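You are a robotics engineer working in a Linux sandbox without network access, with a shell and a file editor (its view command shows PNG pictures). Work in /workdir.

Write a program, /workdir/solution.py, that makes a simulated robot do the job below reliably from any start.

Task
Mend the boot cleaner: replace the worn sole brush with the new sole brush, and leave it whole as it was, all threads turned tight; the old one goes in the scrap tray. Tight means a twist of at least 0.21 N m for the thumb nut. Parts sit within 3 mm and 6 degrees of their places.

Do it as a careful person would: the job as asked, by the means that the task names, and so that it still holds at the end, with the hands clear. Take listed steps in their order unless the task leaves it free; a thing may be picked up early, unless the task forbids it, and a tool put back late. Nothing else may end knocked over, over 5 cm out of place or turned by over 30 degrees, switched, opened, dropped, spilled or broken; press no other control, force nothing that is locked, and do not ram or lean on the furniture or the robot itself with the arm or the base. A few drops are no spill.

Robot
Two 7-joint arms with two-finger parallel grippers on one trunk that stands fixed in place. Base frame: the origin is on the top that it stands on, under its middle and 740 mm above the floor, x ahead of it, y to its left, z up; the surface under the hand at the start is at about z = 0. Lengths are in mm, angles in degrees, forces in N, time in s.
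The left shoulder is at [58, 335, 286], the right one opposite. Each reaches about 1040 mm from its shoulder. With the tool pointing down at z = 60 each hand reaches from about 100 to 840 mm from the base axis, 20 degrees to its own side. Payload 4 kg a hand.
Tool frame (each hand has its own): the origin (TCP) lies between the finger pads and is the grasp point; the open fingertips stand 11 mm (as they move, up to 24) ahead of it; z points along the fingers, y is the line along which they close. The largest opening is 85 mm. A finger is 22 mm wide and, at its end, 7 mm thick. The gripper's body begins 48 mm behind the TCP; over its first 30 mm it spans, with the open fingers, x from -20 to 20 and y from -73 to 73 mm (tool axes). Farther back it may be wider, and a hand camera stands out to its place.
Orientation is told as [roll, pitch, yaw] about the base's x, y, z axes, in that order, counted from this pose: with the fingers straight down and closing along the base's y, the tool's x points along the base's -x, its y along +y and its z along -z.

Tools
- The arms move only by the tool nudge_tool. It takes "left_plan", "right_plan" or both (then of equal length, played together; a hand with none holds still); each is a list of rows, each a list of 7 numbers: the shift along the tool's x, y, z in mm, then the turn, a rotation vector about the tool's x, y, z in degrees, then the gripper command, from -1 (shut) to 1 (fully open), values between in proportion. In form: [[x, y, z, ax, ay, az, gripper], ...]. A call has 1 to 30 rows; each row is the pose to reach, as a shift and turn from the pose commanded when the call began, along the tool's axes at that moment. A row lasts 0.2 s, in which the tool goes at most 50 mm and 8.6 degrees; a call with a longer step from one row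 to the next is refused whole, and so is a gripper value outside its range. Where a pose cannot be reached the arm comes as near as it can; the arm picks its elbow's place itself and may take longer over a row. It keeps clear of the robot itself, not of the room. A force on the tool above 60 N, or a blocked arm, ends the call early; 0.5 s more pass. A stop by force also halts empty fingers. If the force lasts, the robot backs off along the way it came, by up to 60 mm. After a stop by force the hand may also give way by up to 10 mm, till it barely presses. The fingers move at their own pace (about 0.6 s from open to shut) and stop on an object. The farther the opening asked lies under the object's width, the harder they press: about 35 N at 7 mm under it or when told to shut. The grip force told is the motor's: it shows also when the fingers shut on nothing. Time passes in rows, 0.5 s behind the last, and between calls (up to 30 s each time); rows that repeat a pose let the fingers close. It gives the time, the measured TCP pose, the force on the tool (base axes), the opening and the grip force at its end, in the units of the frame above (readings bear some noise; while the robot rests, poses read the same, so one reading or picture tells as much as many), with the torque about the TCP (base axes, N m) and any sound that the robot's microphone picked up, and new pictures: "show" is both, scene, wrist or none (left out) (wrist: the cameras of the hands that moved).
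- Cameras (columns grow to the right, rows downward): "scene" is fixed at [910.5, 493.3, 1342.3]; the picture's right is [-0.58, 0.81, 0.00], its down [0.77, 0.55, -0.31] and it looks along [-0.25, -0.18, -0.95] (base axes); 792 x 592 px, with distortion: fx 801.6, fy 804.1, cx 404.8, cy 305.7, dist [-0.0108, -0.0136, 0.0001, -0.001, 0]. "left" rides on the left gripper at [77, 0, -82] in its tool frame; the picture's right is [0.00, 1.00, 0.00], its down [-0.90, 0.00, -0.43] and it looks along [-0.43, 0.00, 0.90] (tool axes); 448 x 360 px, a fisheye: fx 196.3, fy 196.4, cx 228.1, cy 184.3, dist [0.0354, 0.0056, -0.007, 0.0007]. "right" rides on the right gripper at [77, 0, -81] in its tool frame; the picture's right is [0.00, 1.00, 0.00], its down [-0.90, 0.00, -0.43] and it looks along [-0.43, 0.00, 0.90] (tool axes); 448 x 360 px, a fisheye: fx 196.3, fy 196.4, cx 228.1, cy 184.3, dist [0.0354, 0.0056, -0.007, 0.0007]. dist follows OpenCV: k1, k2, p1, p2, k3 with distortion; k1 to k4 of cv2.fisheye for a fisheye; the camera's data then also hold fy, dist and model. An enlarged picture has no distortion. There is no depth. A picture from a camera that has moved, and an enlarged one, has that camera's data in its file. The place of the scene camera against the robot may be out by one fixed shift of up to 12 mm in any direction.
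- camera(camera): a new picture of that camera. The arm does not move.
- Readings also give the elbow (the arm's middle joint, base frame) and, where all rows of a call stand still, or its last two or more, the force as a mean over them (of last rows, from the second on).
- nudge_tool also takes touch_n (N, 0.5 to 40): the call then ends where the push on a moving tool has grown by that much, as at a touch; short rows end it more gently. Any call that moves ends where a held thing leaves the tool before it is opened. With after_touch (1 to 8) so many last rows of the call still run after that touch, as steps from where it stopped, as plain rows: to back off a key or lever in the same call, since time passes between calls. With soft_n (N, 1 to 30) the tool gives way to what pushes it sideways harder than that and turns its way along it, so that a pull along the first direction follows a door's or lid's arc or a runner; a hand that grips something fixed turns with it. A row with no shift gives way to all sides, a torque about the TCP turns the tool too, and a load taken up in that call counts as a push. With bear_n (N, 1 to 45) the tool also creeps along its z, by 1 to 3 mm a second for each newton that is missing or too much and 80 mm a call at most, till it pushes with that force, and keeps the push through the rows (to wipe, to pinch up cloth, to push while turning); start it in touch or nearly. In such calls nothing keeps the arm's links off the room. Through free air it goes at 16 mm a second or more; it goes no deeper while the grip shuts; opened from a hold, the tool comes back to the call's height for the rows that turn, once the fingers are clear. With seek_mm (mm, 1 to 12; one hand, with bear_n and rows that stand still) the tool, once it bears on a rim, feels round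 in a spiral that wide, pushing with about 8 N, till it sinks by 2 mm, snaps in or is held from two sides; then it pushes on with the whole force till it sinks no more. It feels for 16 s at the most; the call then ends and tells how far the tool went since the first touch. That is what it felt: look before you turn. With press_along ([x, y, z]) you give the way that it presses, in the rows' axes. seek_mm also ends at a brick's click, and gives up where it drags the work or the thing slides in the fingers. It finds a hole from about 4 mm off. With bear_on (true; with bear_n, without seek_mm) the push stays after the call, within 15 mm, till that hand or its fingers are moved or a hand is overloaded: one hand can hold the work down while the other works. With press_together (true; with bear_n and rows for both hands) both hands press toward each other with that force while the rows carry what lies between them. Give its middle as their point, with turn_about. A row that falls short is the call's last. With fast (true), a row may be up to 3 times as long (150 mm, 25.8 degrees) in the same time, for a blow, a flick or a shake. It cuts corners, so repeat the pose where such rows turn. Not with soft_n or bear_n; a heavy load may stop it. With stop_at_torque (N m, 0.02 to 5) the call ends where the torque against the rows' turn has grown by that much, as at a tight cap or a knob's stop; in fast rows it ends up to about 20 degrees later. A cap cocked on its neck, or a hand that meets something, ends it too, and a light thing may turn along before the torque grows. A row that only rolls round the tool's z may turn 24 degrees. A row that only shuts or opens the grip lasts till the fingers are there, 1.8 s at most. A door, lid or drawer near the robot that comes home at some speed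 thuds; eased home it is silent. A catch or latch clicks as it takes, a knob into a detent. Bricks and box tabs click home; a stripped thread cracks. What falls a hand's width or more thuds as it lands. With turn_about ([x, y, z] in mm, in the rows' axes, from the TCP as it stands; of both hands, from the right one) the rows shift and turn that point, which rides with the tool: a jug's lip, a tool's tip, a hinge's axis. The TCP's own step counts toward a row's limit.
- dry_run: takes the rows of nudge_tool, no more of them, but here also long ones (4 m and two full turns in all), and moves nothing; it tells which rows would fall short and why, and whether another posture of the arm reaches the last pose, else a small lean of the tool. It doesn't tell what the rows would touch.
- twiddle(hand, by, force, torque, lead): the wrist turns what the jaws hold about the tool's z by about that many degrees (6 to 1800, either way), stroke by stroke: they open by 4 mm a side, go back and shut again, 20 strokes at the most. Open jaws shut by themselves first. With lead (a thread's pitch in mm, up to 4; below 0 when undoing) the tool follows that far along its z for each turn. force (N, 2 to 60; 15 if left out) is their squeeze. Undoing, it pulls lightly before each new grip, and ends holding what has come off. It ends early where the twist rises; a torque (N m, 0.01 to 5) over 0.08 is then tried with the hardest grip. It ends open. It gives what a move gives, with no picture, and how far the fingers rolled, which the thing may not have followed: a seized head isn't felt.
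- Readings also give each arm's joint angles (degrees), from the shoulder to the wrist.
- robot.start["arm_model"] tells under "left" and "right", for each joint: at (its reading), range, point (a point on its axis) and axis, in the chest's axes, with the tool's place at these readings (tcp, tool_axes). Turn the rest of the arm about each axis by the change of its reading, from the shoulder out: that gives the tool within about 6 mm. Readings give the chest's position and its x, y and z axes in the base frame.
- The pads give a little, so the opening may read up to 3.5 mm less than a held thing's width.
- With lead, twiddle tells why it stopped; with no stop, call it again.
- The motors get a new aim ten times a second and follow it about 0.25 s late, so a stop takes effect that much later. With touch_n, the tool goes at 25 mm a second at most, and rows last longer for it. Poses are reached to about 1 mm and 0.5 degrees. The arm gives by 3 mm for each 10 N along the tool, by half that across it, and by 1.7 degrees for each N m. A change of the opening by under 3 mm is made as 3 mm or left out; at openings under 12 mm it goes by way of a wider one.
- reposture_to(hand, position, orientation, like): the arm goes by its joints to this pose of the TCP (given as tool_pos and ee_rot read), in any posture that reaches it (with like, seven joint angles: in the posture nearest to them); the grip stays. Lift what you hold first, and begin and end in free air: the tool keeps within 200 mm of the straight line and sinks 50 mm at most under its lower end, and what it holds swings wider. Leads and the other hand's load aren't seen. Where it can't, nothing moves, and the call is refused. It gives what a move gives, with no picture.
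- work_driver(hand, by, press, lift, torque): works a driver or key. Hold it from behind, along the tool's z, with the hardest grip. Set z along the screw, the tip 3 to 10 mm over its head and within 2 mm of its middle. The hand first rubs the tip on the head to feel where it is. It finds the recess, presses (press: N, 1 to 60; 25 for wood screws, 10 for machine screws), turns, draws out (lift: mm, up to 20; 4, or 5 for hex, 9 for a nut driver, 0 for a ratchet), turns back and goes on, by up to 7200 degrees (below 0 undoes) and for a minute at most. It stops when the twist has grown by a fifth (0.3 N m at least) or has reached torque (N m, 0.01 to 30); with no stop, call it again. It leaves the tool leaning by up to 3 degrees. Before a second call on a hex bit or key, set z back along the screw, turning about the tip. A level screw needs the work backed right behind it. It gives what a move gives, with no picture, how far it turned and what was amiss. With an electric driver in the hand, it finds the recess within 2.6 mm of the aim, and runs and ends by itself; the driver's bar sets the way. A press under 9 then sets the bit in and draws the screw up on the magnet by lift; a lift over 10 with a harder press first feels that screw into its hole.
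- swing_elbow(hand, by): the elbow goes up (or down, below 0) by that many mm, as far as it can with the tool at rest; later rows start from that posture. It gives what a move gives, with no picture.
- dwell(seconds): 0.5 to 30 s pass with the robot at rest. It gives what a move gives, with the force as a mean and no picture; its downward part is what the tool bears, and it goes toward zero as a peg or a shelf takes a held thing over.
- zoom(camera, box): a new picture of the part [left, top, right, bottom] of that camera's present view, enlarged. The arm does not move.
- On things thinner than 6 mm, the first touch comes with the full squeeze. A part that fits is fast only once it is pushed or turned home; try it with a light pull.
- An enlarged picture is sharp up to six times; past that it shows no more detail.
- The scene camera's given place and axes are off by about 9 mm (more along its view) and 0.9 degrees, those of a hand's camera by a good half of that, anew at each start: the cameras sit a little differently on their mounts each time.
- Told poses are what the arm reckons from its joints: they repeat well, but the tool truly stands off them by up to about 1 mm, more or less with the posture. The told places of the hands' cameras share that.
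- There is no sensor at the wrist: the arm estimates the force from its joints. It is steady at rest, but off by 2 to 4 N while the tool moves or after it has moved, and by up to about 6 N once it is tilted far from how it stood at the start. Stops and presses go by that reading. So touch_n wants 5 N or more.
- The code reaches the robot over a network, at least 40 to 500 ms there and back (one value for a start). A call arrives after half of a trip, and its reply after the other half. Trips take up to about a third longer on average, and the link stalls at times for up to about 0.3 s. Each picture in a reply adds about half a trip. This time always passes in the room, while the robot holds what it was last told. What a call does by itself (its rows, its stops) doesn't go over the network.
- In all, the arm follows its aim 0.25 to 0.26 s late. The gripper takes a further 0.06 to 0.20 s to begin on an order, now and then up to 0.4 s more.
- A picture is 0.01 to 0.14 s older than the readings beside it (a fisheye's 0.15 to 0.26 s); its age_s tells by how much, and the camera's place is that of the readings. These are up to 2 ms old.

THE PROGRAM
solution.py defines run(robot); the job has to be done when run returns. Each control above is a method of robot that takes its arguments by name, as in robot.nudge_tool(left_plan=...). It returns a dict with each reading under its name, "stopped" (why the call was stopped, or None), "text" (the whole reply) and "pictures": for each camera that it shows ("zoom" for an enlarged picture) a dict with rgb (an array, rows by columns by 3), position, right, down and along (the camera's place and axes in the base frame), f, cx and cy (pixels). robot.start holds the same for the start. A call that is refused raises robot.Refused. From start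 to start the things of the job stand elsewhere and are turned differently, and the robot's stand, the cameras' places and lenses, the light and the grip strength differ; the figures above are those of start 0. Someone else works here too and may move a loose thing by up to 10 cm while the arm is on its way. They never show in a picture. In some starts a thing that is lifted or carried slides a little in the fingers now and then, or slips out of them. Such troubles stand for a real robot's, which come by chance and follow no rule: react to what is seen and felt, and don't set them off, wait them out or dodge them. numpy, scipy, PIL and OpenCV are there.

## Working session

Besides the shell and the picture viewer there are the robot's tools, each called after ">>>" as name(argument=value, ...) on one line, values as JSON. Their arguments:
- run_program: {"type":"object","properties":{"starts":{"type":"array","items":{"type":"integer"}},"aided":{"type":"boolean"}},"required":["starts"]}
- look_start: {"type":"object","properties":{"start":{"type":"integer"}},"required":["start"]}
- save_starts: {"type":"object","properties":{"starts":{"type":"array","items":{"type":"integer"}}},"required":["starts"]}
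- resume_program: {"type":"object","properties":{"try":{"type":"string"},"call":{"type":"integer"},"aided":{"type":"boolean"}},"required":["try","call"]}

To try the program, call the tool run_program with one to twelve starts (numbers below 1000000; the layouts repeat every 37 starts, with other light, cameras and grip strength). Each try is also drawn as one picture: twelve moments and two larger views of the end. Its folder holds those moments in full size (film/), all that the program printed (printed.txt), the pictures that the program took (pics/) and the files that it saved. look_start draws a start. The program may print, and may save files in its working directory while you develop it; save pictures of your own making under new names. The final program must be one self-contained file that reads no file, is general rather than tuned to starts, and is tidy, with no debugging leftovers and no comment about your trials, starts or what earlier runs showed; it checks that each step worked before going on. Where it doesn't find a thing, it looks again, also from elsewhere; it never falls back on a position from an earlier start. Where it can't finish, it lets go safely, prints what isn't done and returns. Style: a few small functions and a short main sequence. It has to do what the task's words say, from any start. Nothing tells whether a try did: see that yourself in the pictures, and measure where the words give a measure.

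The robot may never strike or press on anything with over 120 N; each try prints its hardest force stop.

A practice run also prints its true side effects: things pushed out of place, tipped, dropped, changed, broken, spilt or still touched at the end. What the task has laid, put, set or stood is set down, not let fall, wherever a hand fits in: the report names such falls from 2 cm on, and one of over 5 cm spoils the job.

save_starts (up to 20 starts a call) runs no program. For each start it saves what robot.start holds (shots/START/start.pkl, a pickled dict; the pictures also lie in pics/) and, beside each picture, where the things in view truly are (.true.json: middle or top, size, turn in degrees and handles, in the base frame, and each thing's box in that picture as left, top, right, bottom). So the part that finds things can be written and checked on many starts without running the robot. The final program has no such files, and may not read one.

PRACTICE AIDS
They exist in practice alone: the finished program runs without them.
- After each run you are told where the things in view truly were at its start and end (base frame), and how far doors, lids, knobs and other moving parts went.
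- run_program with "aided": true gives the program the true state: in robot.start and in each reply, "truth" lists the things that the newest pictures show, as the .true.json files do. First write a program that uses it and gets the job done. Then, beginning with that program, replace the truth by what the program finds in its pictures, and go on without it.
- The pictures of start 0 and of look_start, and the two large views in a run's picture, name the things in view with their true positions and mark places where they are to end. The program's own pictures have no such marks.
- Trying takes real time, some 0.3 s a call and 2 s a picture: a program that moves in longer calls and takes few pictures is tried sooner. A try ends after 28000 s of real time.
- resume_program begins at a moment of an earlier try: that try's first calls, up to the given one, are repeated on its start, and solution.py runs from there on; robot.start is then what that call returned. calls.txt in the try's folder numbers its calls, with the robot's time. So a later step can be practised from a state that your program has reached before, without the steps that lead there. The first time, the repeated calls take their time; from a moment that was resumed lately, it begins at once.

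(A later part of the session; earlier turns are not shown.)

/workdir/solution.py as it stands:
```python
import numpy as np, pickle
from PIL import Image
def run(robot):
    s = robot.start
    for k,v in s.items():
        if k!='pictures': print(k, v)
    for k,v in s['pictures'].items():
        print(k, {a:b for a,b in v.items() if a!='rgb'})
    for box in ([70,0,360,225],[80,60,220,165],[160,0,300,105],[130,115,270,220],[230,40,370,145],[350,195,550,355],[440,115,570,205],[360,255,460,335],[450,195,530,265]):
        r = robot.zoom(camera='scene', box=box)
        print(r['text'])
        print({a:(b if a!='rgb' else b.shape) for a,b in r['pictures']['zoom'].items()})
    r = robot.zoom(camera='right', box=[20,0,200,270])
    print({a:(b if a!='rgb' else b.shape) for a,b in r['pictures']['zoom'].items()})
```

View /tmp/m0.png

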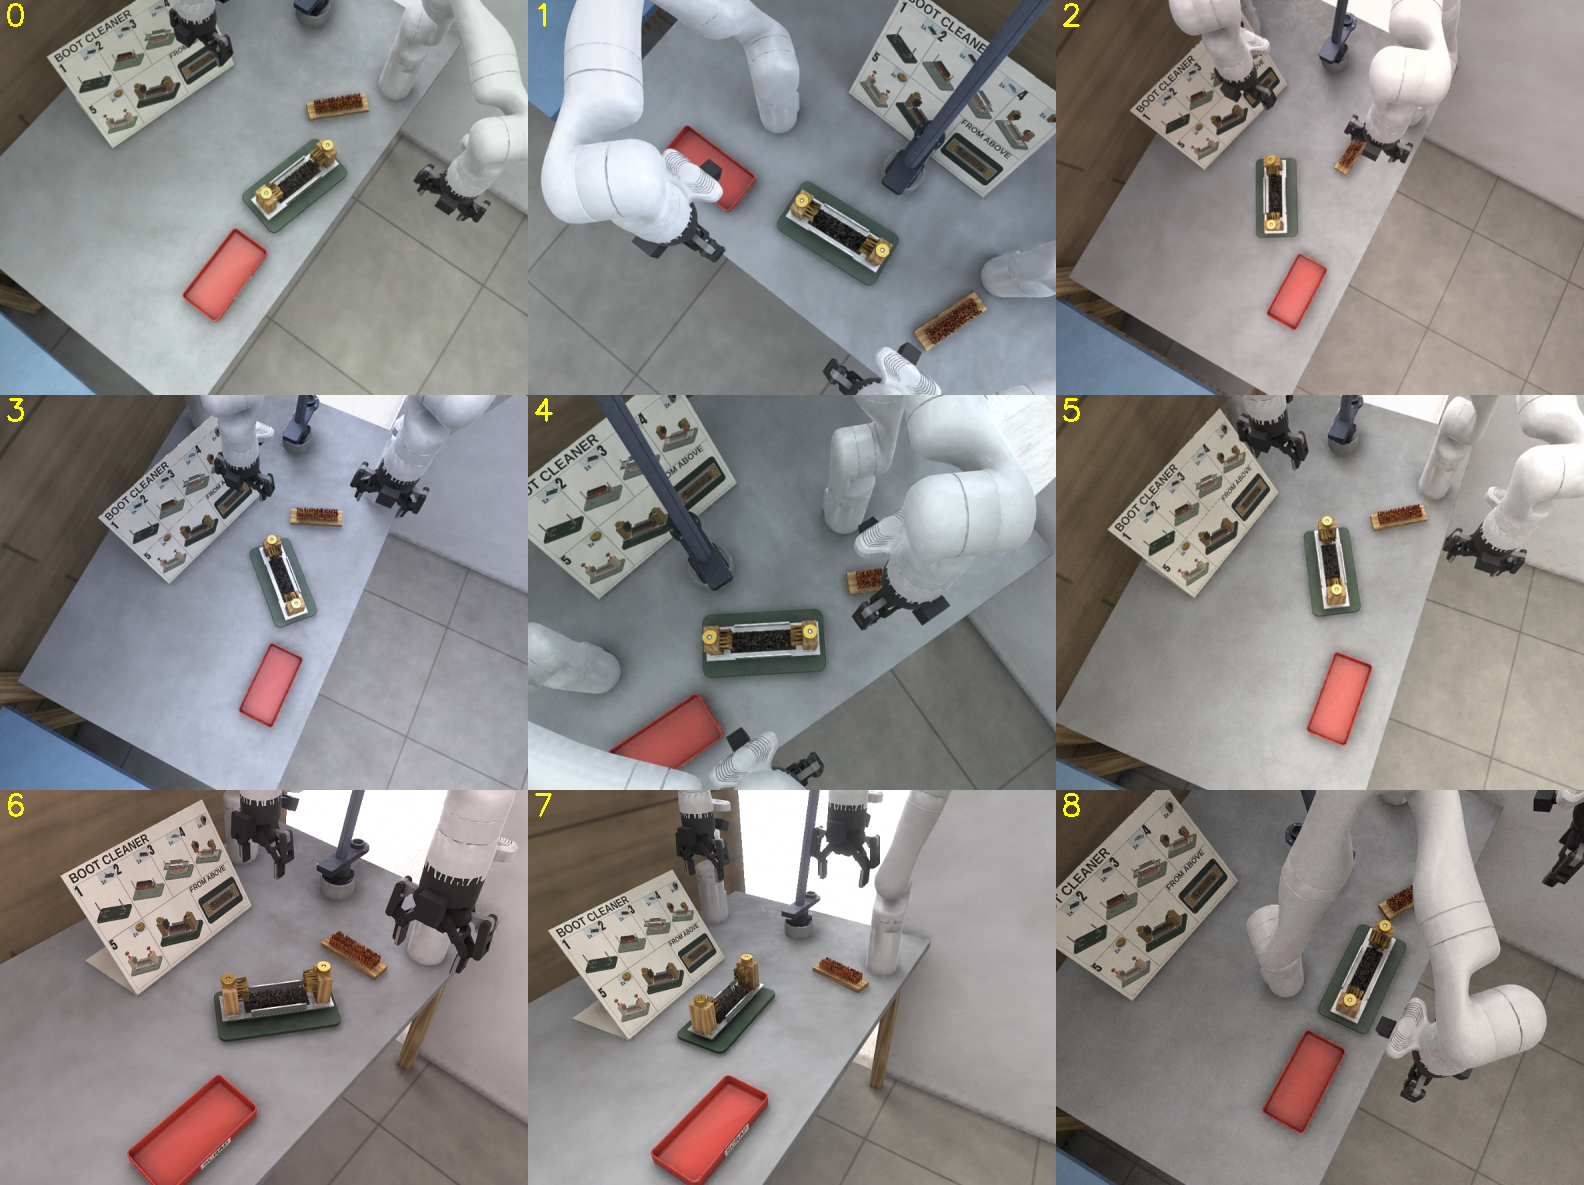

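View /tmp/m9.png

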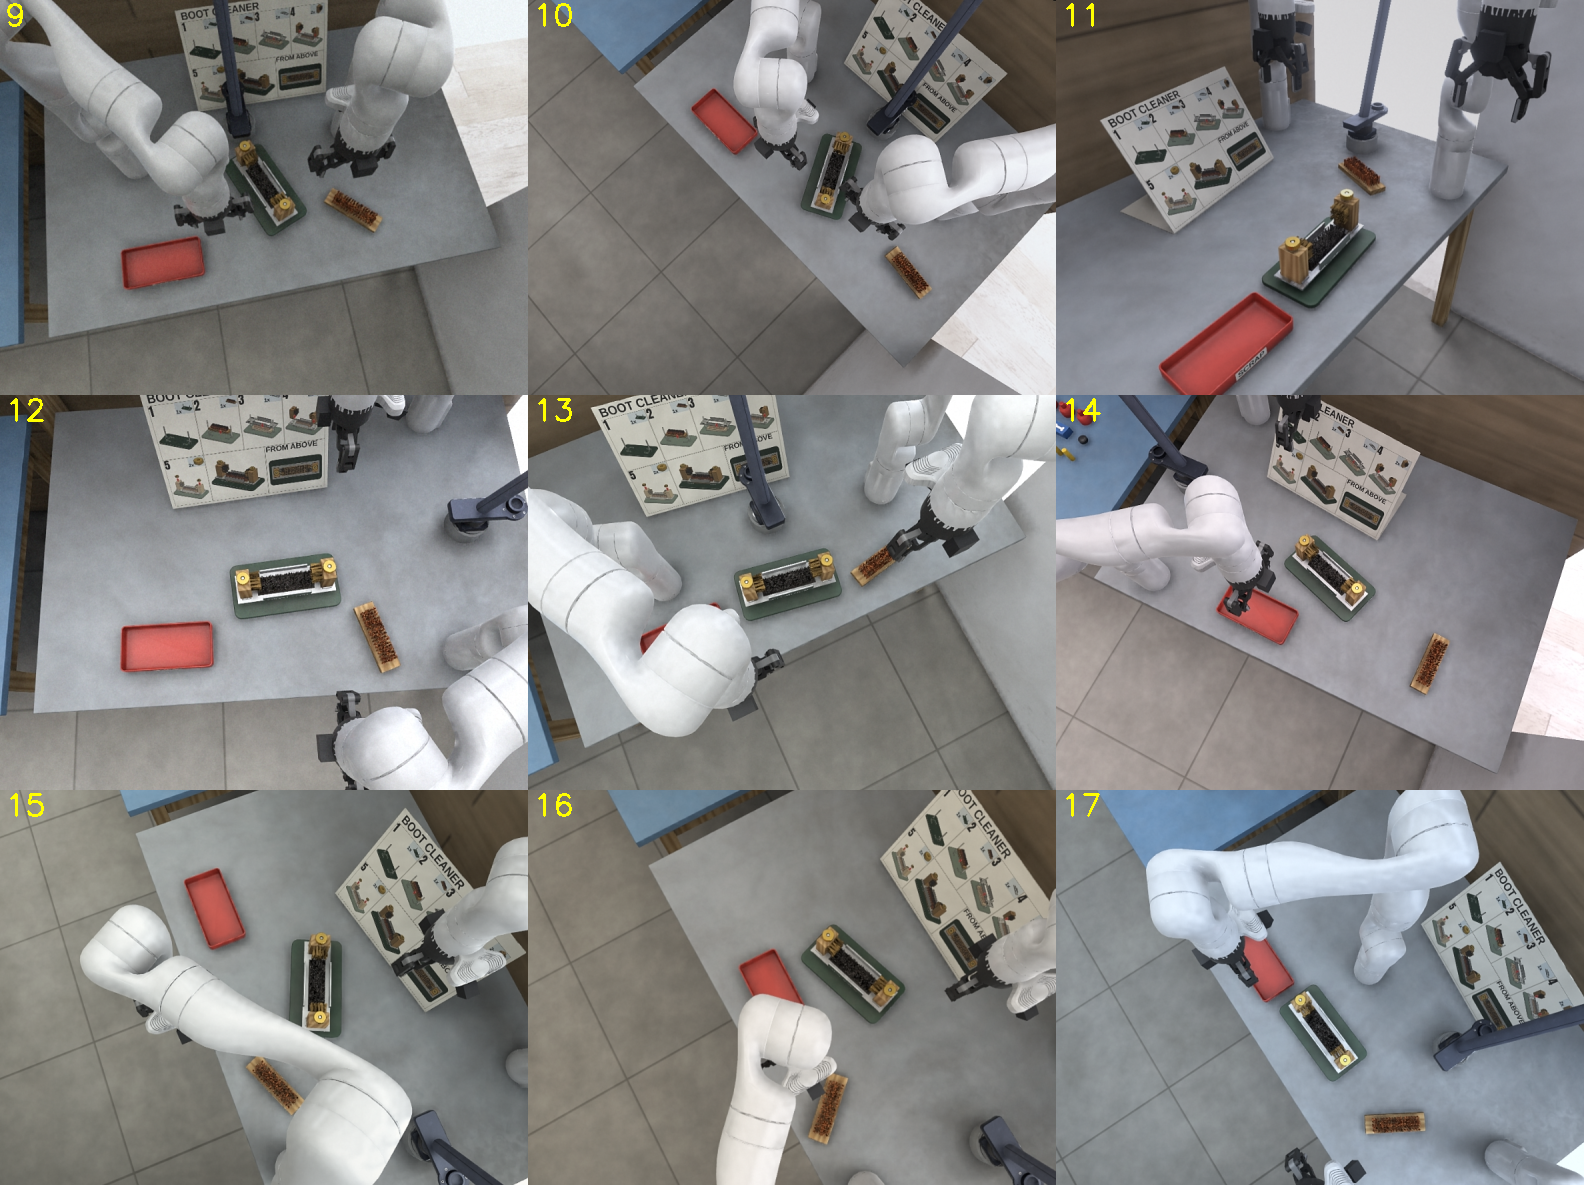

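```bash
mkdir -p /workdir/dev; cd /workdir; cat > dev/lib0.py <<'EOF'
import numpy as np, pickle, cv2
from scipy.spatial.transform import Rotation as Rot
np.set_printoptions(precision=2, suppress=True, linewidth=200)
R0 = np.diag([-1.,1,-1])
def rz(a): return Rot.from_euler('z',a,degrees=True).as_matrix()
def ry(a): return Rot.from_euler('y',a,degrees=True).as_matrix()
def rx(a): return Rot.from_euler('x',a,degrees=True).as_matrix()
def down(yaw): return rz(yaw)@R0
class Arm:
    def __init__(s, robot, side):
        s.r=robot; s.side=side; s.last=robot.start; s.g=1.0; s.log=[]
    def pose(s):
        return np.array(s.last[s.side+'_tool_pos']), Rot.from_euler('xyz',s.last[s.side+'_ee_rot'],degrees=True).as_matrix()@R0
    def brief(s,tag=''):
        l=s.last;k=s.side
        print(tag,'t',l['time'],'p',l[k+'_tool_pos'],'r',l[k+'_ee_rot'],'F',l[k+'_ft_force'],'T',l[k+'_torque'],'o',l[k+'_opening'],l[k+'_grip_force'],'q',l[k+'_joint angles'],'STOP' if l['stopped'] else '',l['stopped'] or '')
        extra=[x for x in l['text'].split('\n') if not x.startswith(('left_','right_','chest','time'))]
        if extra: print('    ',extra)
    def nudge(s,rows,tag='',**kw):
        s.last=s.r.nudge_tool(**{s.side+'_plan':[list(map(float,r)) for r in rows]},**kw); s.brief(tag); return s.last
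    def go(s,p,R=None,step=40,tag='go',**kw):
        p0,Ra=s.pose()
        if R is None: R=Ra
        d=Ra.T@(np.array(p)-p0); rv=np.degrees(Rot.from_matrix(Ra.T@R).as_rotvec())
        n=int(max(1,np.ceil(np.linalg.norm(d)/step),np.ceil(np.linalg.norm(rv)/8)))
        assert n<=30,n
        return s.nudge([[*(d*i/n),*(rv*i/n),s.g] for i in range(1,n+1)],tag,**kw)
    def grip(s,w):
        s.g=float(np.clip(w/85*2-1,-1,1)); return s.nudge([[0,0,0,0,0,0,s.g]],'grip')
    def call(s,name,**kw):
        s.last=getattr(s.r,name)(**kw); s.brief(name); return s.last
    def shot(s,name,box=None,cam=None):
        cam=cam or s.side
        r=s.r.zoom(camera=cam,box=[int(b) for b in box]) if box is not None else s.r.camera(camera=cam)
        pic=r['pictures']['zoom' if box is not None else cam]
        pic=dict(pic); pic['tool']=s.pose(); pic['truth']=r.get('truth'); pic['name']=name
        pickle.dump(pic,open(f'{name}.pkl','wb'))
        return pic
    def pix(s,P):
        c=s.r.start['pictures'][s.side] if s.side in s.r.start.get('pictures',{}) else dict(f=196.3,cx=228.1,cy=184.3,dist=[0.0354,0.0056,-0.007,0.0007])
        p,R=s.pose(); q=R.T@(np.array(P)-p)-[77,0,-82]
        v=np.array([[0,1,0],[-.9025,0,-.4307],[-.4307,0,.9025]])@q
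        r=np.hypot(v[0],v[1]); th=np.arctan2(r,v[2]); k=c['dist']
        td=th*(1+k[0]*th**2+k[1]*th**4+k[2]*th**6+k[3]*th**8)
        return np.array([c['cx'],c['cy']])+c['f']*td*v[:2]/max(r,1e-9)
    def look(s,name,P,half):
        u=s.pix(P); return s.shot(name,[max(0,u[0]-half),max(0,u[1]-half),min(448,u[0]+half),min(360,u[1]+half)])
def things(rep,name): return [t for t in rep['truth'] if t['name']==name]
EOF
cat dev/lib0.py - > solution.py <<'EOF'
def run(robot):
    a=Arm(robot,'left')
    b=things(robot.start,'boot cleaner base')[0]; c=np.array(b['centre']); c[2]=0; yaw=b['yaw']
    B=rz(yaw); W=lambda *v: c+B@np.array(v,float)
    a.go(W(-20,0,260),down(yaw-360))if False else None
    a.go(W(0,0,250),down(-60))
    a.go(W(0,0,250),down(yaw-270))
    a.shot('a0'); a.look('a1',W(0,0,40),100); a.look('a2',W(100,0,100),40); a.look('a3',W(-100,0,100),40);a.look('a4',W(0,0,40),50)
    a.go(W(100,0,200),down(yaw-270))
    a.shot('b0'); a.look('b1',W(100,0,115),38); a.look('b2',W(100,0,60),60)
    a.go(W(100,0,200),down(yaw-360))
    a.shot('c0'); a.look('c1',W(100,0,115),38); a.look('c2',W(100,0,60),60)
    a.go(W(100,0,150),down(yaw-360))
    a.shot('d0'); a.look('d1',W(100,0,115),45)
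    a.go(W(100,0,119),down(yaw-360),touch_n=8)
    a.shot('e0'); a.look('e1',W(100,0,115),60)
    a.grip(40)
    a.call('twiddle',hand='left',by=-1800,force=30,lead=-1.25)
    a.shot('f0'); a.look('f1',W(100,0,115),60)
    print(a.last.get('truth'))
EOF
```

```text
(no output)
```

>>> run_program(starts=[0], aided=true)

```text
start 0: the program ran to its end; ended at 35 s after 25 calls; force stops 0; side effects: none; picture: runs/003_start0/film.png
truly, at the start (base frame, mm): boot cleaner base middle [478.0, 276.0, 62.0], turned 166.0 degrees; keeper frame middle [478.0, 276.0, 42.0], turned 166.0 degrees; new sole brush middle [220.0, 238.0, 20.0], turned 136.0 degrees; side brush middle [564.0, 254.0, 71.0], turned 166.0 degrees; side brush middle [393.0, 297.0, 71.0], turned -14.0 degrees; thumb nut middle [575.0, 251.0, 117.0], turned 166.0 degrees; thumb nut middle [381.0, 300.0, 117.0], turned 166.0 degrees; worn sole brush middle [478.0, 276.0, 34.0], turned 166.0 degrees; scrap top [780.0, 275.0, 4.0], turned 180.0 degrees; leaflet middle [459.0, -228.0, 133.0], turned 165.0 degrees
truly, at the end (base frame, mm): boot cleaner base middle [478.0, 276.0, 62.0], turned 166.0 degrees; keeper frame middle [478.0, 276.0, 42.0], turned 166.0 degrees; new sole brush middle [220.0, 238.0, 20.0], turned 136.0 degrees; side brush middle [564.0, 254.0, 71.0], turned 166.0 degrees; side brush middle [393.0, 297.0, 71.0], turned -12.0 degrees; thumb nut middle [575.0, 251.0, 117.0], turned 166.0 degrees; thumb nut middle [381.0, 300.0, 117.0], turned 168.0 degrees; worn sole brush middle [478.0, 276.0, 34.0], turned 166.0 degrees; scrap top [780.0, 275.0, 4.0], turned 180.0 degrees; leaflet middle [459.0, -228.0, 133.0], turned 165.0 degrees; scrap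 tray middle [780.0, 275.0, 15.0], turned 180.0 degrees
.5 p [381.3, 300.6, 149.7] r [0.3, 0.1, 166.3] F [1.7, 0.1, 0.3] T [0.04, 0.23, -0.08] o 85.3 0.0 q [-10.4, 16.5, -18.4, 121.9, 7.1, 42.6, 1.1]  
     ["left joints allow a turn about the tool's z of: [250.0, -270.0]"]
go t 19.2 p [380.8, 300.4, 118.9] r [-0.1, -0.1, 165.8] F [1.2, -0.3, 1.0] T [0.12, 0.17, -0.08] o 85.3 0.0 q [-8.2, 20.4, -16.8, 124.4, 9.9, 36.5, -1.5]  
     ["left joints allow a turn about the tool's z of: [250.0, -260.0]"]
grip t 21.3 p [380.8, 299.9, 119.2] r [0.0, -0.1, 165.8] F [0.4, -2.8, 2.6] T [0.12, 0.39, -0.17] o 50.0 33.9 q [-8.3, 20.4, -17.0, 124.4, 9.8, 36.5, -1.3]  
     ["left joints allow a turn about the tool's z of: [250.0, -260.0]"]
twiddle t 34.3 p [381.4, 299.5, 119.1] r [-0.1, 0.1, 170.4] F [1.8, 0.3, -0.2] T [0.02, 0.14, 0.0] o 74.8 0.0 q [-6.9, 20.2, -15.4, 124.5, 9.1, 36.3, -5.3] STOP it turns too hard, or the strokes slip, at about 1.99 N m
     ['fingers rolled: -5.0', 'strokes: 2', 'stopped: it turns too hard, or the strokes slip, at about 1.99 N m']
[{'name': 'boot cleaner base', 'centre': [478.0, 276.0, 62.0], 'size': [270.0, 140.0, 123.0], 'yaw': 166.0, 'tilt': 0, 'foot_top_z': [0.0, 123.0]}, {'name': 'keeper frame', 'centre': [478.0, 276.0, 42.0], 'size': [244.0, 72.0, 24.0], 'yaw': 166.0, 'tilt': 0, 'foot_top_z': [30.0, 54.0]}, {'name': 'new sole brush', 'centre': [220.0, 238.0, 20.0], 'size': [170.0, 50.0, 40.0], 'yaw': 136.0, 'tilt': 0, 'foot_top_z': [0.0, 40.0]}, {'name': 'side brush', 'centre': [564.0, 254.0, 71.0], 'size': [54.0, 50.0, 75.0], 'yaw': 166.0, 'tilt': 0, 'foot_top_z': [34.0, 109.0]}, {'name': 'side brush', 'centre': [393.0, 297.0, 71.0], 'size': [54.0, 50.0, 75.0], 'yaw': -12.0, 'tilt': 0, 'foot_top_z': [34.0, 109.0]}, {'name': 'thumb nut', 'centre':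 [575.0, 251.0, 117.0], 'size': [30.0, 30.0, 16.0], 'yaw': 166.0, 'tilt': 0, 'foot_top_z': [109.0, 125.0]}, {'name': 'thumb nut', 'centre': [381.0, 300.0, 117.0], 'size': [30.0, 30.0, 16.0], 'yaw': 168.0, 'tilt': 0, 'foot_top_z': [109.0, 125.0]}, {'name': 'worn sole brush', 'centre': [478.0, 276.0, 34.0], 'size': [170.0, 50.0, 40.0], 'yaw': 166.0, 'tilt': 0, 'foot_top_z': [14.0, 54.0]}, {'name': 'scrap', 'top': [780.0, 275.0, 4.0], 'size': [214.0, 104.0], 'yaw': 180.0}, {'name': 'leaflet', 'centre': [459.0, -228.0, 133.0], 'size': [420.0, 193.0, 265.0], 'yaw': 165.0, 'tilt': 0, 'foot_top_z': [0.0, 265.0]}, {'name': 'scrap tray', 'centre': [780.0, 275.0, 15.0], 'size': [220.0, 110.0, 30.0], 'yaw': 180.0, 'tilt': 0, 'foot_top_z': [0.0, 30.0]}]
```

```bash
cd /workdir; cut -c1-250 runs/003_start0/printed.txt | head -30; ls runs/003_start0 runs/003_start0/pics; cat > dev/mont.py <<'EOF'
import sys,cv2,numpy as np,pickle
def load(f):
    if f.endswith('.pkl'): return pickle.load(open(f,'rb'))['rgb'][:,:,::-1].copy()
    return cv2.imread(f)
def mont(ims,out,cols=3,size=448,names=None):
    t=[]
    for i,im in enumerate(ims):
        s=size/max(im.shape[:2]); im=cv2.resize(im,None,fx=s,fy=s,interpolation=cv2.INTER_CUBIC if s>1 else cv2.INTER_AREA)
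        c=np.zeros((size,size,3),np.uint8); c[:im.shape[0],:im.shape[1]]=im[:size,:size]
        if names: cv2.putText(c,names[i],(3,14),0,.5,(0,255,255),1)
        t.append(c)
    while len(t)%cols: t.append(np.zeros_like(t[0]))
    cv2.imwrite(out,np.vstack([np.hstack(t[j:j+cols]) for j in range(0,len(t),cols)]))
if __name__=='__main__':
    out,cols,size,*fs=sys.argv[1:]
    mont([load(f) for f in fs],out,int(cols),int(size),[f.split('/')[-1][:-4] for f in fs])
EOF
cd runs/003_start0; python3 ../../dev/mont.py /tmp/m.png 3 448 a0.pkl a1.pkl a2.pkl a4.pkl b1.pkl b2.pkl c1.pkl d0.pkl d1.pkl e0.pkl e1.pkl c2.pkl
```

```text
go t 3.2 p [477.7, 276.1, 249.7] r [0.1, 0.2, -60.1] F [1.1, 1.0, 0.5] T [-0.03, 0.12, -0.05] o 85.3 0.1 q [9.1, 18.4, 2.5, 95.1, -0.6, 66.5, -126.5]  
     ["left joints allow a turn about the tool's z of: [360.0, -60.0]"]
go t 5.9 p [477.7, 276.1, 249.8] r [0.1, 0.0, -103.9] F [1.7, 1.8, 0.5] T [-0.11, 0.19, -0.06] o 85.3 0.1 q [1.2, 18.7, -8.0, 95.0, 2.8, 66.4, -86.0]  
     ["left joints allow a turn about the tool's z of: [320.0, -100.0]"]
go t 9.1 p [381.5, 299.8, 200.7] r [0.3, 0.0, -103.8] F [0.5, -0.2, 1.1] T [0.1, 0.03, -0.02] o 85.3 0.0 q [-1.4, 10.0, -7.5, 117.3, 1.6, 52.4, -83.1]  
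     ["left joints allow a turn about the tool's z of: [340.0, -100.0]"]
go t 13.5 p [381.0, 300.3, 200.2] r [0.0, -0.4, 165.5] F [2.1, 0.3, 0.6] T [0.0, 0.25, -0.03] o 85.3 0.0 q [-11.7, 11.3, -19.7, 116.5, 4.8, 53.3, 4.0]  
     ["left joints allow a turn about the tool's z of: [250.0, -190.0]"]
go t 16.5 p [381.3, 300.6, 149.7] r [0.3, 0.1, 166.3] F [1.7, 0.1, 0.3] T [0.04, 0.23, -0.08] o 85.3 0.0 q [-10.4, 16.5, -18.4, 121.9, 7.1, 42.6, 1.1]  
     ["left joints allow a turn about the tool's z of: [250.0, -270.0]"]
go t 19.2 p [380.8, 300.4, 118.9] r [-0.1, -0.1, 165.8] F [1.2, -0.3, 1.0] T [0.12, 0.17, -0.08] o 85.3 0.0 q [-8.2, 20.4, -16.8, 124.4, 9.9, 36.5, -1.5]  
     ["left joints allow a turn about the tool's z of: [250.0, -260.0]"]
grip t 21.3 p [380.8, 299.9, 119.2] r [0.0, -0.1, 165.8] F [0.4, -2.8, 2.6] T [0.12, 0.39, -0.17] o 50.0 33.9 q [-8.3, 20.4, -17.0, 124.4, 9.8, 36.5, -1.3]  
     ["left joints allow a turn about the tool's z of: [250.0, -260.0]"]
twiddle t 34.3 p [381.4, 299.5, 119.1] r [-0.1, 0.1, 170.4] F [1.8, 0.3, -0.2] T [0.02, 0.14, 0.0] o 74.8 0.0 q [-6.9, 20.2, -15.4, 124.5, 9.1, 36.3, -5.3] STOP it turns too hard, or the strokes slip, at about 1.99 N m
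     ['fingers rolled: -5.0', 'strokes: 2', 'stopped: it turns too hard, or the strokes slip, at about 1.99 N m']
[{'name': 'boot cleaner base', 'centre': [478.0, 276.0, 62.0], 'size': [270.0, 140.0, 123.0], 'yaw': 166.0, 'tilt': 0, 'foot_top_z': [0.0, 123.0]}, {'name': 'keeper frame', 'centre': [478.0, 276.0, 42.0], 'size': [244.0, 72.0, 24.0], 'yaw': 166.0, 't
runs/003_start0:
a0.pkl
a1.pkl
a2.pkl
a3.pkl
a4.pkl
b0.pkl
b1.pkl
b2.pkl
c0.pkl
c1.pkl
c2.pkl
calls.txt
d0.pkl
d1.pkl
e0.pkl
e1.pkl
f0.pkl
f1.pkl
film
film.png
pics
printed.txt
solution.py

runs/003_start0/pics:
000_left.json
000_left.png
000_right.json
000_right.png
000_scene.json
000_scene.png
004_left.json
004_left.png
005_zoom.json
005_zoom.png
006_zoom.json
006_zoom.png
007_zoom.json
007_zoom.png
008_zoom.json
008_zoom.png
010_left.json
010_left.png
011_zoom.json
011_zoom.png
012_zoom.json
012_zoom.png
015_left.json
015_left.png
016_zoom.json
016_zoom.png
017_zoom.json
017_zoom.png
019_left.json
019_left.png
020_zoom.json
020_zoom.png
023_left.json
023_left.png
024_zoom.json
024_zoom.png
028_left.json
028_left.png
029_zoom.json
029_zoom.png
```

View /tmp/m.png

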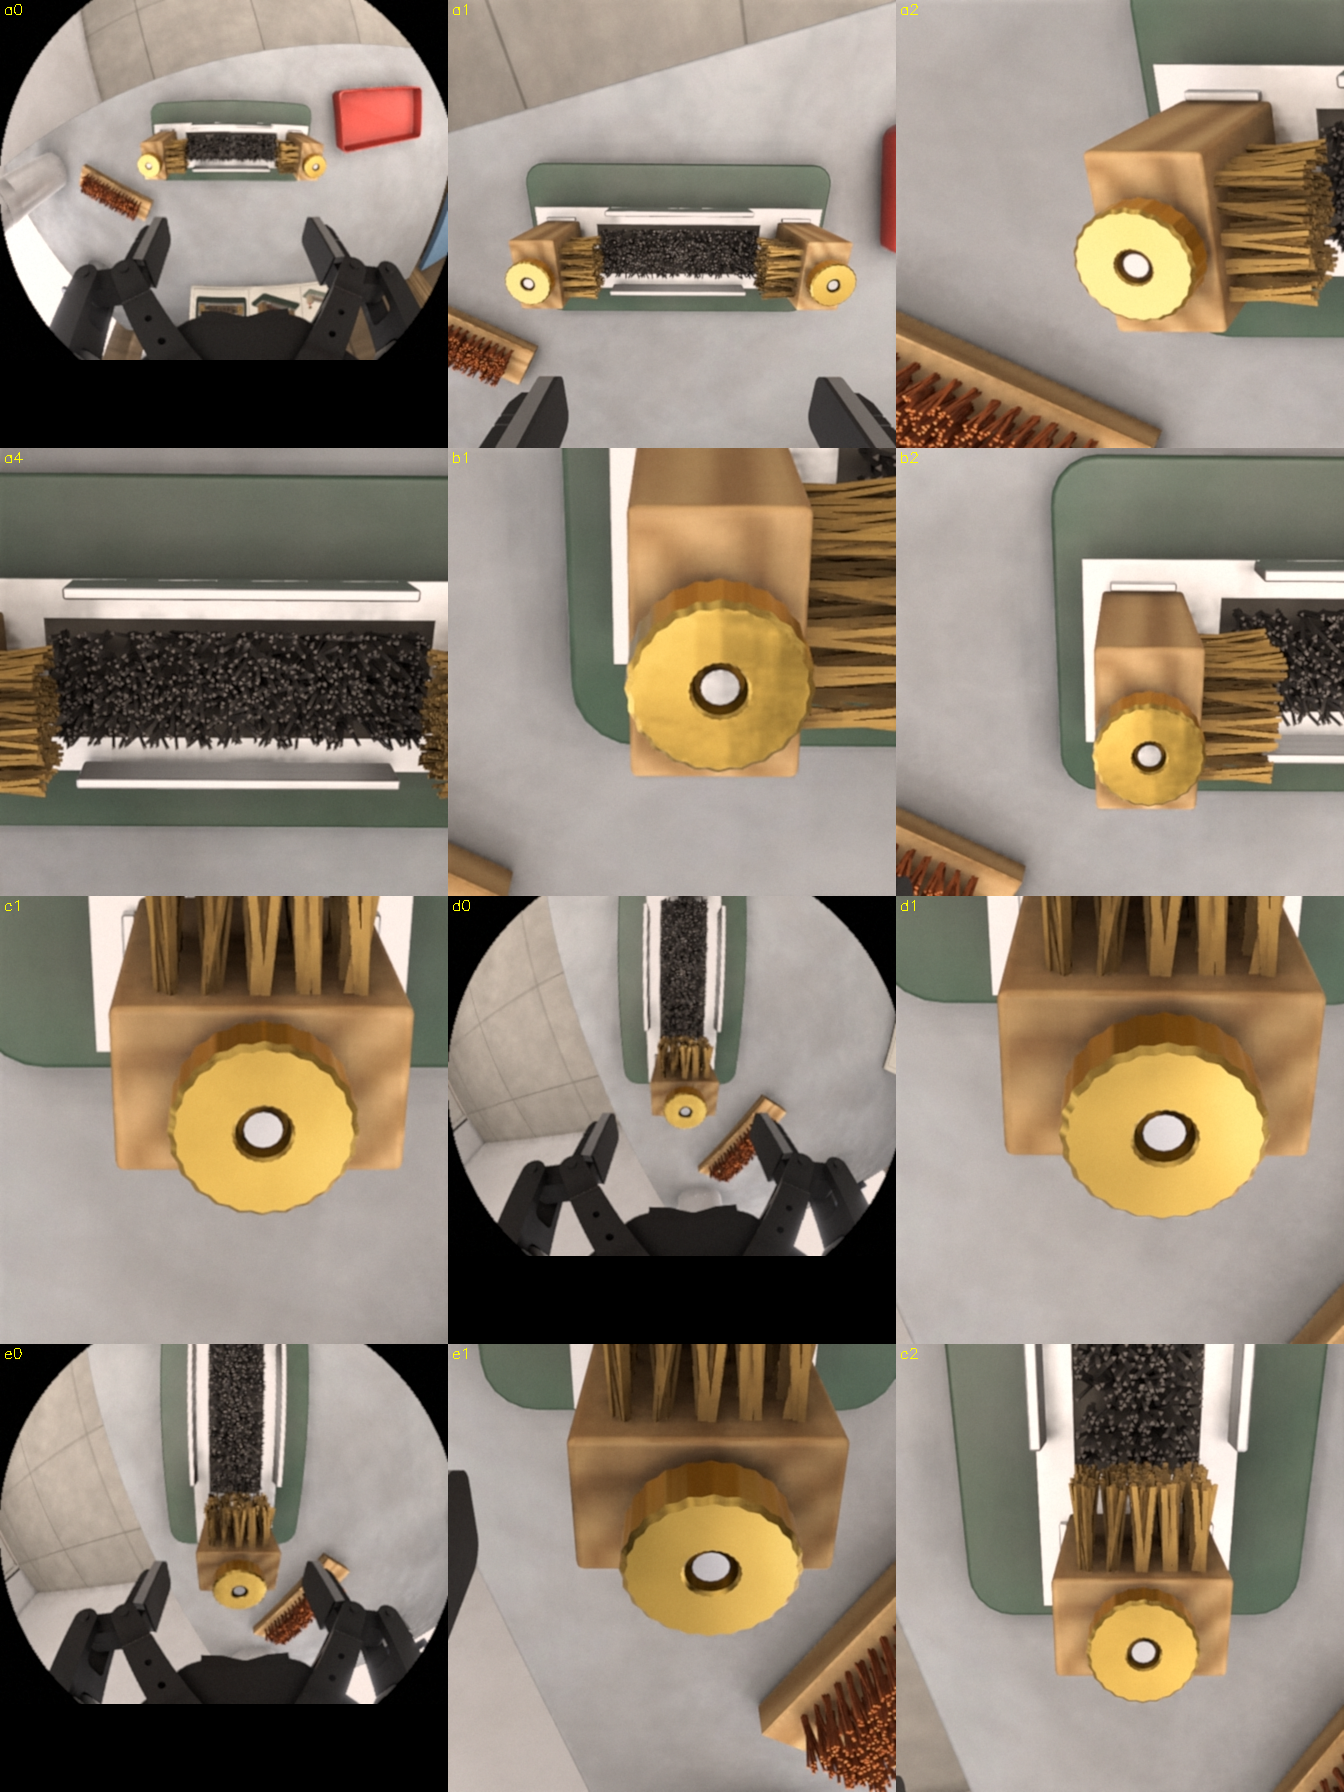

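```bash
cd /workdir; cat dev/lib0.py - > solution.py <<'EOF'
def tr(a,*names):
    r=a.r.camera(camera='scene')
    for t in r['truth']:
        if t['name'] in names: print('   TRUTH',t['name'],t['centre'],t['yaw'],t['tilt'])
def run(robot):
    a=Arm(robot,'left')
    b=things(robot.start,'boot cleaner base')[0]; c=np.array(b['centre']); c[2]=0; yaw=b['yaw']
    B=rz(yaw); W=lambda *v: c+B@np.array(v,float)
    a.g=0.1
    a.go(W(100,0,200),down(yaw-270))
    a.go(W(100,0,135),down(yaw-270))
    a.go(W(100,0,135),down(yaw-270))
    a.shot('e0'); a.look('e1',W(100,0,115),60)
    for i in range(3):
        r=a.call('twiddle',hand='left',by=-720,force=30,lead=-1.25)
        tr(a,'thumb nut')
        a.look(f'f{i}',W(100,0,115),60)
        if r['left_grip_force']>5: break
EOF
```

```text
(no output)
```

>>> run_program(starts=[0], aided=true)

```text
start 0: the program ran to its end; ended at 213 s after 14 calls; force stops 0; side effects: none; picture: runs/004_start0/film.png
truly, at the start (base frame, mm): boot cleaner base middle [478.0, 276.0, 62.0], turned 166.0 degrees; keeper frame middle [478.0, 276.0, 42.0], turned 166.0 degrees; new sole brush middle [220.0, 238.0, 20.0], turned 136.0 degrees; side brush middle [564.0, 254.0, 71.0], turned 166.0 degrees; side brush middle [393.0, 297.0, 71.0], turned -14.0 degrees; thumb nut middle [575.0, 251.0, 117.0], turned 166.0 degrees; thumb nut middle [381.0, 300.0, 117.0], turned 166.0 degrees; worn sole brush middle [478.0, 276.0, 34.0], turned 166.0 degrees; scrap top [780.0, 275.0, 4.0], turned 180.0 degrees; leaflet middle [459.0, -228.0, 133.0], turned 165.0 degrees
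truly, at the end (base frame, mm): boot cleaner base middle [478.0, 276.0, 62.0], turned 166.0 degrees; keeper frame middle [478.0, 276.0, 42.0], turned 166.0 degrees; new sole brush middle [220.0, 238.0, 20.0], turned 136.0 degrees; side brush middle [564.0, 254.0, 71.0], turned 166.0 degrees; side brush middle [393.0, 297.0, 72.0], turned -14.0 degrees; thumb nut middle [575.0, 251.0, 117.0], turned 166.0 degrees; thumb nut middle [381.0, 300.0, 124.0], turned 145.0 degrees; worn sole brush middle [478.0, 276.0, 34.0], turned 166.0 degrees; scrap top [780.0, 275.0, 4.0], turned 180.0 degrees; leaflet middle [459.0, -228.0, 133.0], turned 165.0 degrees; scrap tray middle [780.0, 275.0, 15.0], turned 180.0 degrees
go t 3.3 p [380.2, 300.0, 199.8] r [-0.1, 0.2, -104.2] F [1.8, 0.0, 0.3] T [0.16, 0.25, 0.02] o 47.2 0.1 q [1.1, 10.1, -4.9, 117.3, 1.4, 52.7, -82.5]  
     ["left joints allow a turn about the tool's z of: [340.0, -100.0]"]
go t 4.5 p [381.6, 300.2, 135.3] r [0.1, -0.3, -104.0] F [1.4, 0.8, 0.4] T [-0.09, 0.2, 0.06] o 47.2 0.1 q [1.3, 17.3, -4.3, 123.5, 1.6, 39.3, -82.6]  
     ["left joints allow a turn about the tool's z of: [340.0, -180.0]"]
go t 5.4 p [381.5, 300.1, 134.9] r [-0.2, 0.1, -104.0] F [1.7, 1.1, 0.2] T [-0.14, 0.24, 0.01] o 47.2 0.0 q [1.9, 17.4, -4.1, 123.3, 2.1, 39.5, -83.4]  
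     ["left joints allow a turn about the tool's z of: [340.0, -180.0]"]
twiddle t 68.0 p [381.3, 300.0, 137.2] r [0.0, 0.2, 55.5] F [1.7, -0.8, -0.9] T [0.06, 0.17, -0.07] o 44.7 0.0 q [61.5, 51.7, 96.2, 125.1, -54.5, 73.5, -175.1]  
     ['fingers rolled: -700.0', 'strokes: 5']
   TRUTH thumb nut [575.0, 251.0, 117.0] 166.0 0
   TRUTH thumb nut [381.0, 300.0, 119.0] 146.0 0
twiddle t 139.1 p [381.3, 300.3, 140.5] r [-0.3, 0.1, 55.3] F [1.1, 0.6, -0.8] T [-0.06, 0.23, -0.05] o 44.7 0.0 q [61.8, 51.0, 96.6, 125.1, -54.1, 73.3, -175.2]  
     ['fingers rolled: -720.0', 'strokes: 5']
   TRUTH thumb nut [575.0, 251.0, 117.0] 166.0 0
   TRUTH thumb nut [381.0, 300.0, 122.0] 145.0 0
twiddle t 211.7 p [381.6, 300.2, 142.2] r [0.3, -0.2, 55.3] F [1.1, -0.1, 0.8] T [-0.06, 0.16, -0.07] o 44.7 0.0 q [62.2, 52.5, 97.9, 124.6, -54.0, 74.9, -175.1]  
     ['fingers rolled: -720.0', 'strokes: 5']
   TRUTH thumb nut [575.0, 251.0, 117.0] 166.0 0
   TRUTH thumb nut [381.0, 300.0, 124.0] 145.0 0
```

```bash
cd /workdir; cut -c1-200 runs/004_start0/calls.txt; cat dev/lib0.py - > solution.py <<'EOF'
def tr(a,*names):
    r=a.r.camera(camera='scene')
    for t in r['truth']:
        if t['name'] in names: print('   TRUTH',t['name'],t['centre'],t['yaw'],t['tilt'])
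def run(robot):
    a=Arm(robot,'left')
    c=np.array([478,276,0.]); yaw=166
    B=rz(yaw); W=lambda *v: c+B@np.array(v,float)
    a.g=0.1
    a.last=robot.dwell(seconds=.5)
    a.go(a.pose()[0],down(-70))
    a.go(a.pose()[0],down(-194))
    a.go(a.pose()[0],down(-270))
    for i in range(3):
        r=a.call('twiddle',hand='left',by=-1800,force=30,lead=-1.25)
        tr(a,'thumb nut')
        a.look(f'f{i}',W(100,0,125),60)
        if r['left_grip_force']>5: break
EOF
```

```text
1 3.3 s nudge_tool
2 4.5 s nudge_tool
3 5.4 s nudge_tool
4 5.7 s camera
5 6.1 s zoom
6 68.0 s twiddle
7 68.2 s camera
8 68.6 s zoom
9 139.1 s twiddle
10 139.3 s camera
11 139.7 s zoom
12 211.7 s twiddle
13 211.9 s camera
14 212.3 s zoom
```

>>> resume_program(try="runs/004_start0", call=14, aided=true)

```text
start 0: the program ran to its end; ended at 238 s after 7 calls; force stops 0; side effects: bs nut1 is still touched; picture: runs/005_start0/film.png
truly, at the start (base frame, mm): boot cleaner base middle [478.0, 276.0, 62.0], turned 166.0 degrees; keeper frame middle [478.0, 276.0, 42.0], turned 166.0 degrees; new sole brush middle [220.0, 238.0, 20.0], turned 136.0 degrees; side brush middle [564.0, 254.0, 71.0], turned 166.0 degrees; side brush middle [393.0, 297.0, 71.0], turned -14.0 degrees; thumb nut middle [575.0, 251.0, 117.0], turned 166.0 degrees; thumb nut middle [381.0, 300.0, 117.0], turned 166.0 degrees; worn sole brush middle [478.0, 276.0, 34.0], turned 166.0 degrees; scrap top [780.0, 275.0, 4.0], turned 180.0 degrees; leaflet middle [459.0, -228.0, 133.0], turned 165.0 degrees
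truly, at the end (base frame, mm): boot cleaner base middle [478.0, 276.0, 62.0], turned 166.0 degrees; keeper frame middle [478.0, 276.0, 42.0], turned 166.0 degrees; new sole brush middle [220.0, 238.0, 20.0], turned 136.0 degrees; side brush middle [564.0, 254.0, 71.0], turned 166.0 degrees; side brush middle [393.0, 297.0, 72.0], turned -14.0 degrees; thumb nut middle [575.0, 251.0, 117.0], turned 166.0 degrees; thumb nut middle [381.0, 300.0, 130.0], turned 95.0 degrees; worn sole brush middle [478.0, 276.0, 34.0], turned 166.0 degrees; scrap top [780.0, 275.0, 4.0], turned 180.0 degrees; leaflet middle [459.0, -228.0, 133.0], turned 165.0 degrees; scrap tray middle [780.0, 275.0, 15.0], turned 180.0 degrees
go t 217.8 p [381.7, 300.6, 142.9] r [-0.2, 0.0, -69.8] F [1.3, 0.2, -0.5] T [-0.03, 0.15, 0.02] o 48.1 0.0 q [56.2, 28.5, 70.4, 124.4, -35.2, 51.2, -74.5]  
     ["left joints allow a turn about the tool's z of: [360.0, -140.0]"]
go t 221.8 p [381.5, 300.3, 142.3] r [-0.3, 0.1, 165.9] F [1.1, 0.3, -0.1] T [0.02, 0.13, 0.06] o 48.1 0.0 q [33.7, 17.8, 35.4, 124.1, -14.9, 42.1, 25.6]  
     ["left joints allow a turn about the tool's z of: [250.0, -270.0]"]
go t 224.5 p [381.7, 300.2, 142.6] r [-0.1, 0.0, 90.0] F [2.8, 1.6, -0.6] T [-0.24, 0.36, -0.07] o 48.1 0.1 q [19.1, 16.3, 17.2, 123.5, -7.2, 41.1, 92.9]  
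     ["left joints allow a turn about the tool's z of: [170.0, -340.0]"]
twiddle t 237.2 p [381.6, 299.9, 147.6] r [0.0, -0.1, 40.1] F [1.0, 0.0, -1.6] T [0.0, 0.17, -0.05] o 29.6 34.4 q [62.8, 44.5, 92.0, 124.2, -49.2, 67.5, -166.3] STOP it has come off its thread and is still held
     ['fingers rolled: -310.0', 'strokes: 2', 'stopped: it has come off its thread and is still held']
   TRUTH thumb nut [575.0, 251.0, 117.0] 166.0 0
   TRUTH thumb nut [381.0, 299.0, 130.0] 95.0 0
```

```bash
cd /workdir; ls -la --time-style=full-iso runs runs/005_start0 dev; cat runs/005_start0/calls.txt
```

```text
dev:
total 16
drwxr-xr-x 2 agent agent 4096 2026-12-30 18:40:51.312964624 +0000 .
drwxr-xr-x 7 agent agent 4096 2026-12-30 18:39:23.588832613 +0000 ..
-rw-r--r-- 1 agent agent 2906 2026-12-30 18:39:23.592968283 +0000 lib0.py
-rw-r--r-- 1 agent agent  836 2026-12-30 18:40:51.314878964 +0000 mont.py

runs:
total 24
drwxr-xr-x 6 agent agent 4096 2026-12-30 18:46:41.910502844 +0000 .
drwxr-xr-x 7 agent agent 4096 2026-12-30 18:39:23.588832613 +0000 ..
drwxr-xr-x 4 agent agent 4096 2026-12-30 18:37:55.098483590 +0000 002_start0
drwxr-xr-x 4 agent agent 4096 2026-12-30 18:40:37.630489530 +0000 003_start0
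drwxr-xr-x 4 agent agent 4096 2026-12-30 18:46:11.914501748 +0000 004_start0
drwxr-xr-x 4 agent agent 4096 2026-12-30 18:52:22.994515311 +0000 005_start0

runs/005_start0:
total 1764
drwxr-xr-x 4 agent agent    4096 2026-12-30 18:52:22.994515311 +0000 .
drwxr-xr-x 6 agent agent    4096 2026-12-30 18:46:41.910502844 +0000 ..
-rw-r--r-- 1 agent agent     373 1970-01-01 00:00:00.000000000 +0000 calls.txt
-rw-r--r-- 1 agent agent  604199 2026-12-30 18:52:02.077192944 +0000 f0.pkl
drwxr-xr-x 2 agent agent    4096 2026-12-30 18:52:22.986515310 +0000 film
-rw-r--r-- 1 agent agent 1167607 1970-01-01 00:00:00.000000000 +0000 film.png
drwxr-xr-x 2 agent agent    4096 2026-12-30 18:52:02.067676904 +0000 pics
-rw-r--r-- 1 agent agent    1100 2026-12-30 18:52:01.186514514 +0000 printed.txt
-rw-r--r-- 1 agent agent    3544 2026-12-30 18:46:41.919350857 +0000 solution.py
1 3.3 s nudge_tool
2 4.5 s nudge_tool
3 5.4 s nudge_tool
4 5.7 s camera
5 6.1 s zoom
6 68.0 s twiddle
7 68.2 s camera
8 68.6 s zoom
9 139.1 s twiddle
10 139.3 s camera
11 139.7 s zoom
12 211.7 s twiddle
13 211.9 s camera
14 212.3 s zoom
15 213.8 s dwell
16 217.8 s nudge_tool
17 221.8 s nudge_tool
18 224.5 s nudge_tool
19 237.2 s twiddle
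20 237.5 s camera
21 237.9 s zoom
```

View /workdir/runs/005_start0/film.png

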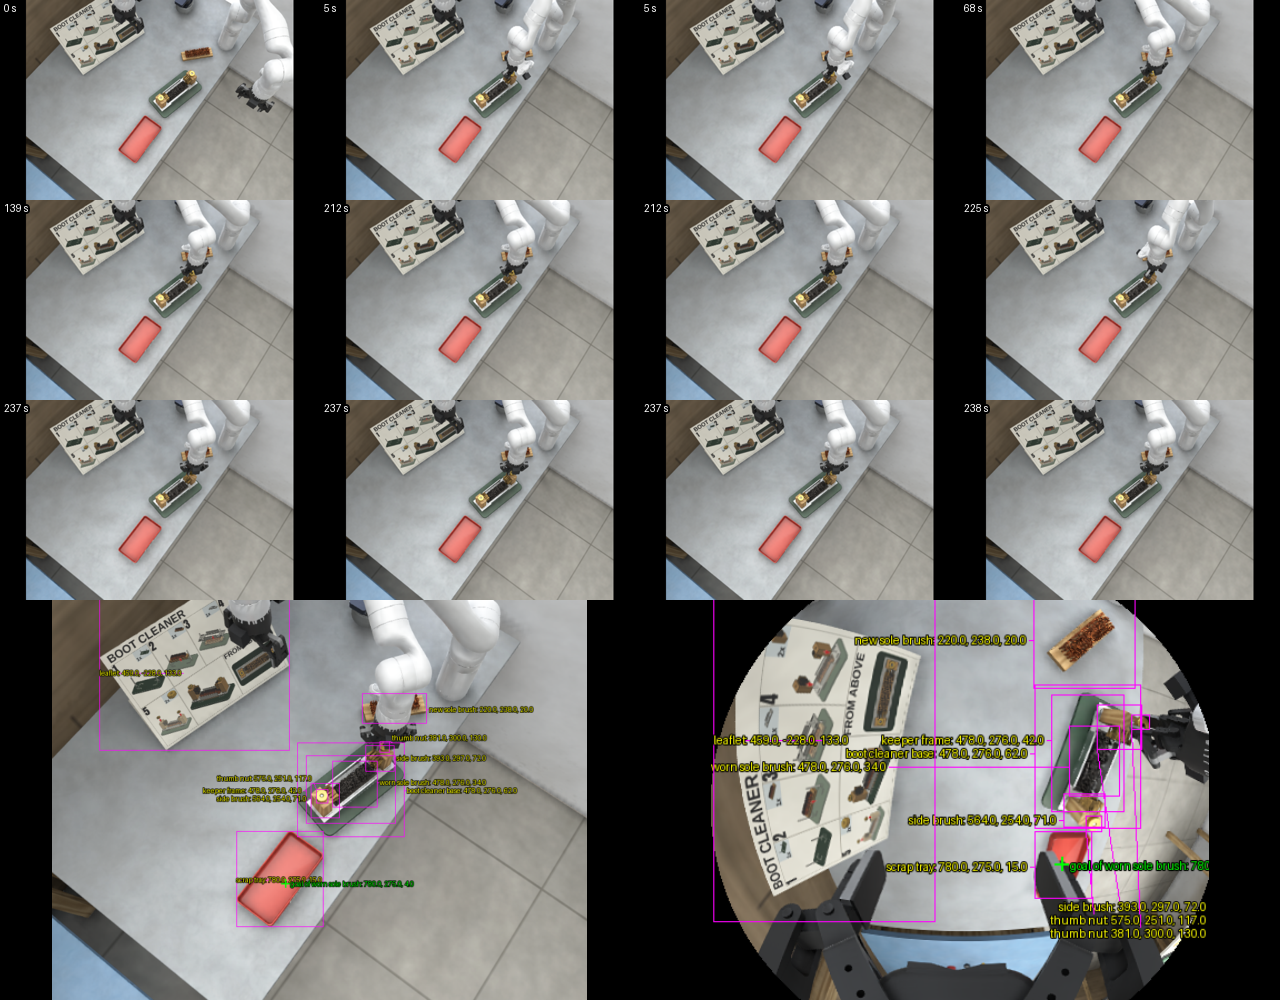

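>>> save_starts(starts=[20,21,22,23,24,25,26])

```text
shots/20: start.pkl, pics/000_scene.true.json, pics/000_right.true.json, pics/000_left.true.json
shots/21: start.pkl, pics/000_scene.true.json, pics/000_right.true.json, pics/000_left.true.json
shots/22: start.pkl, pics/000_scene.true.json, pics/000_right.true.json, pics/000_left.true.json
shots/23: start.pkl, pics/000_scene.true.json, pics/000_right.true.json, pics/000_left.true.json
shots/24: start.pkl, pics/000_scene.true.json, pics/000_right.true.json, pics/000_left.true.json
shots/25: start.pkl, pics/000_scene.true.json, pics/000_right.true.json, pics/000_left.true.json
shots/26: start.pkl, pics/000_scene.true.json, pics/000_right.true.json, pics/000_left.true.json
```

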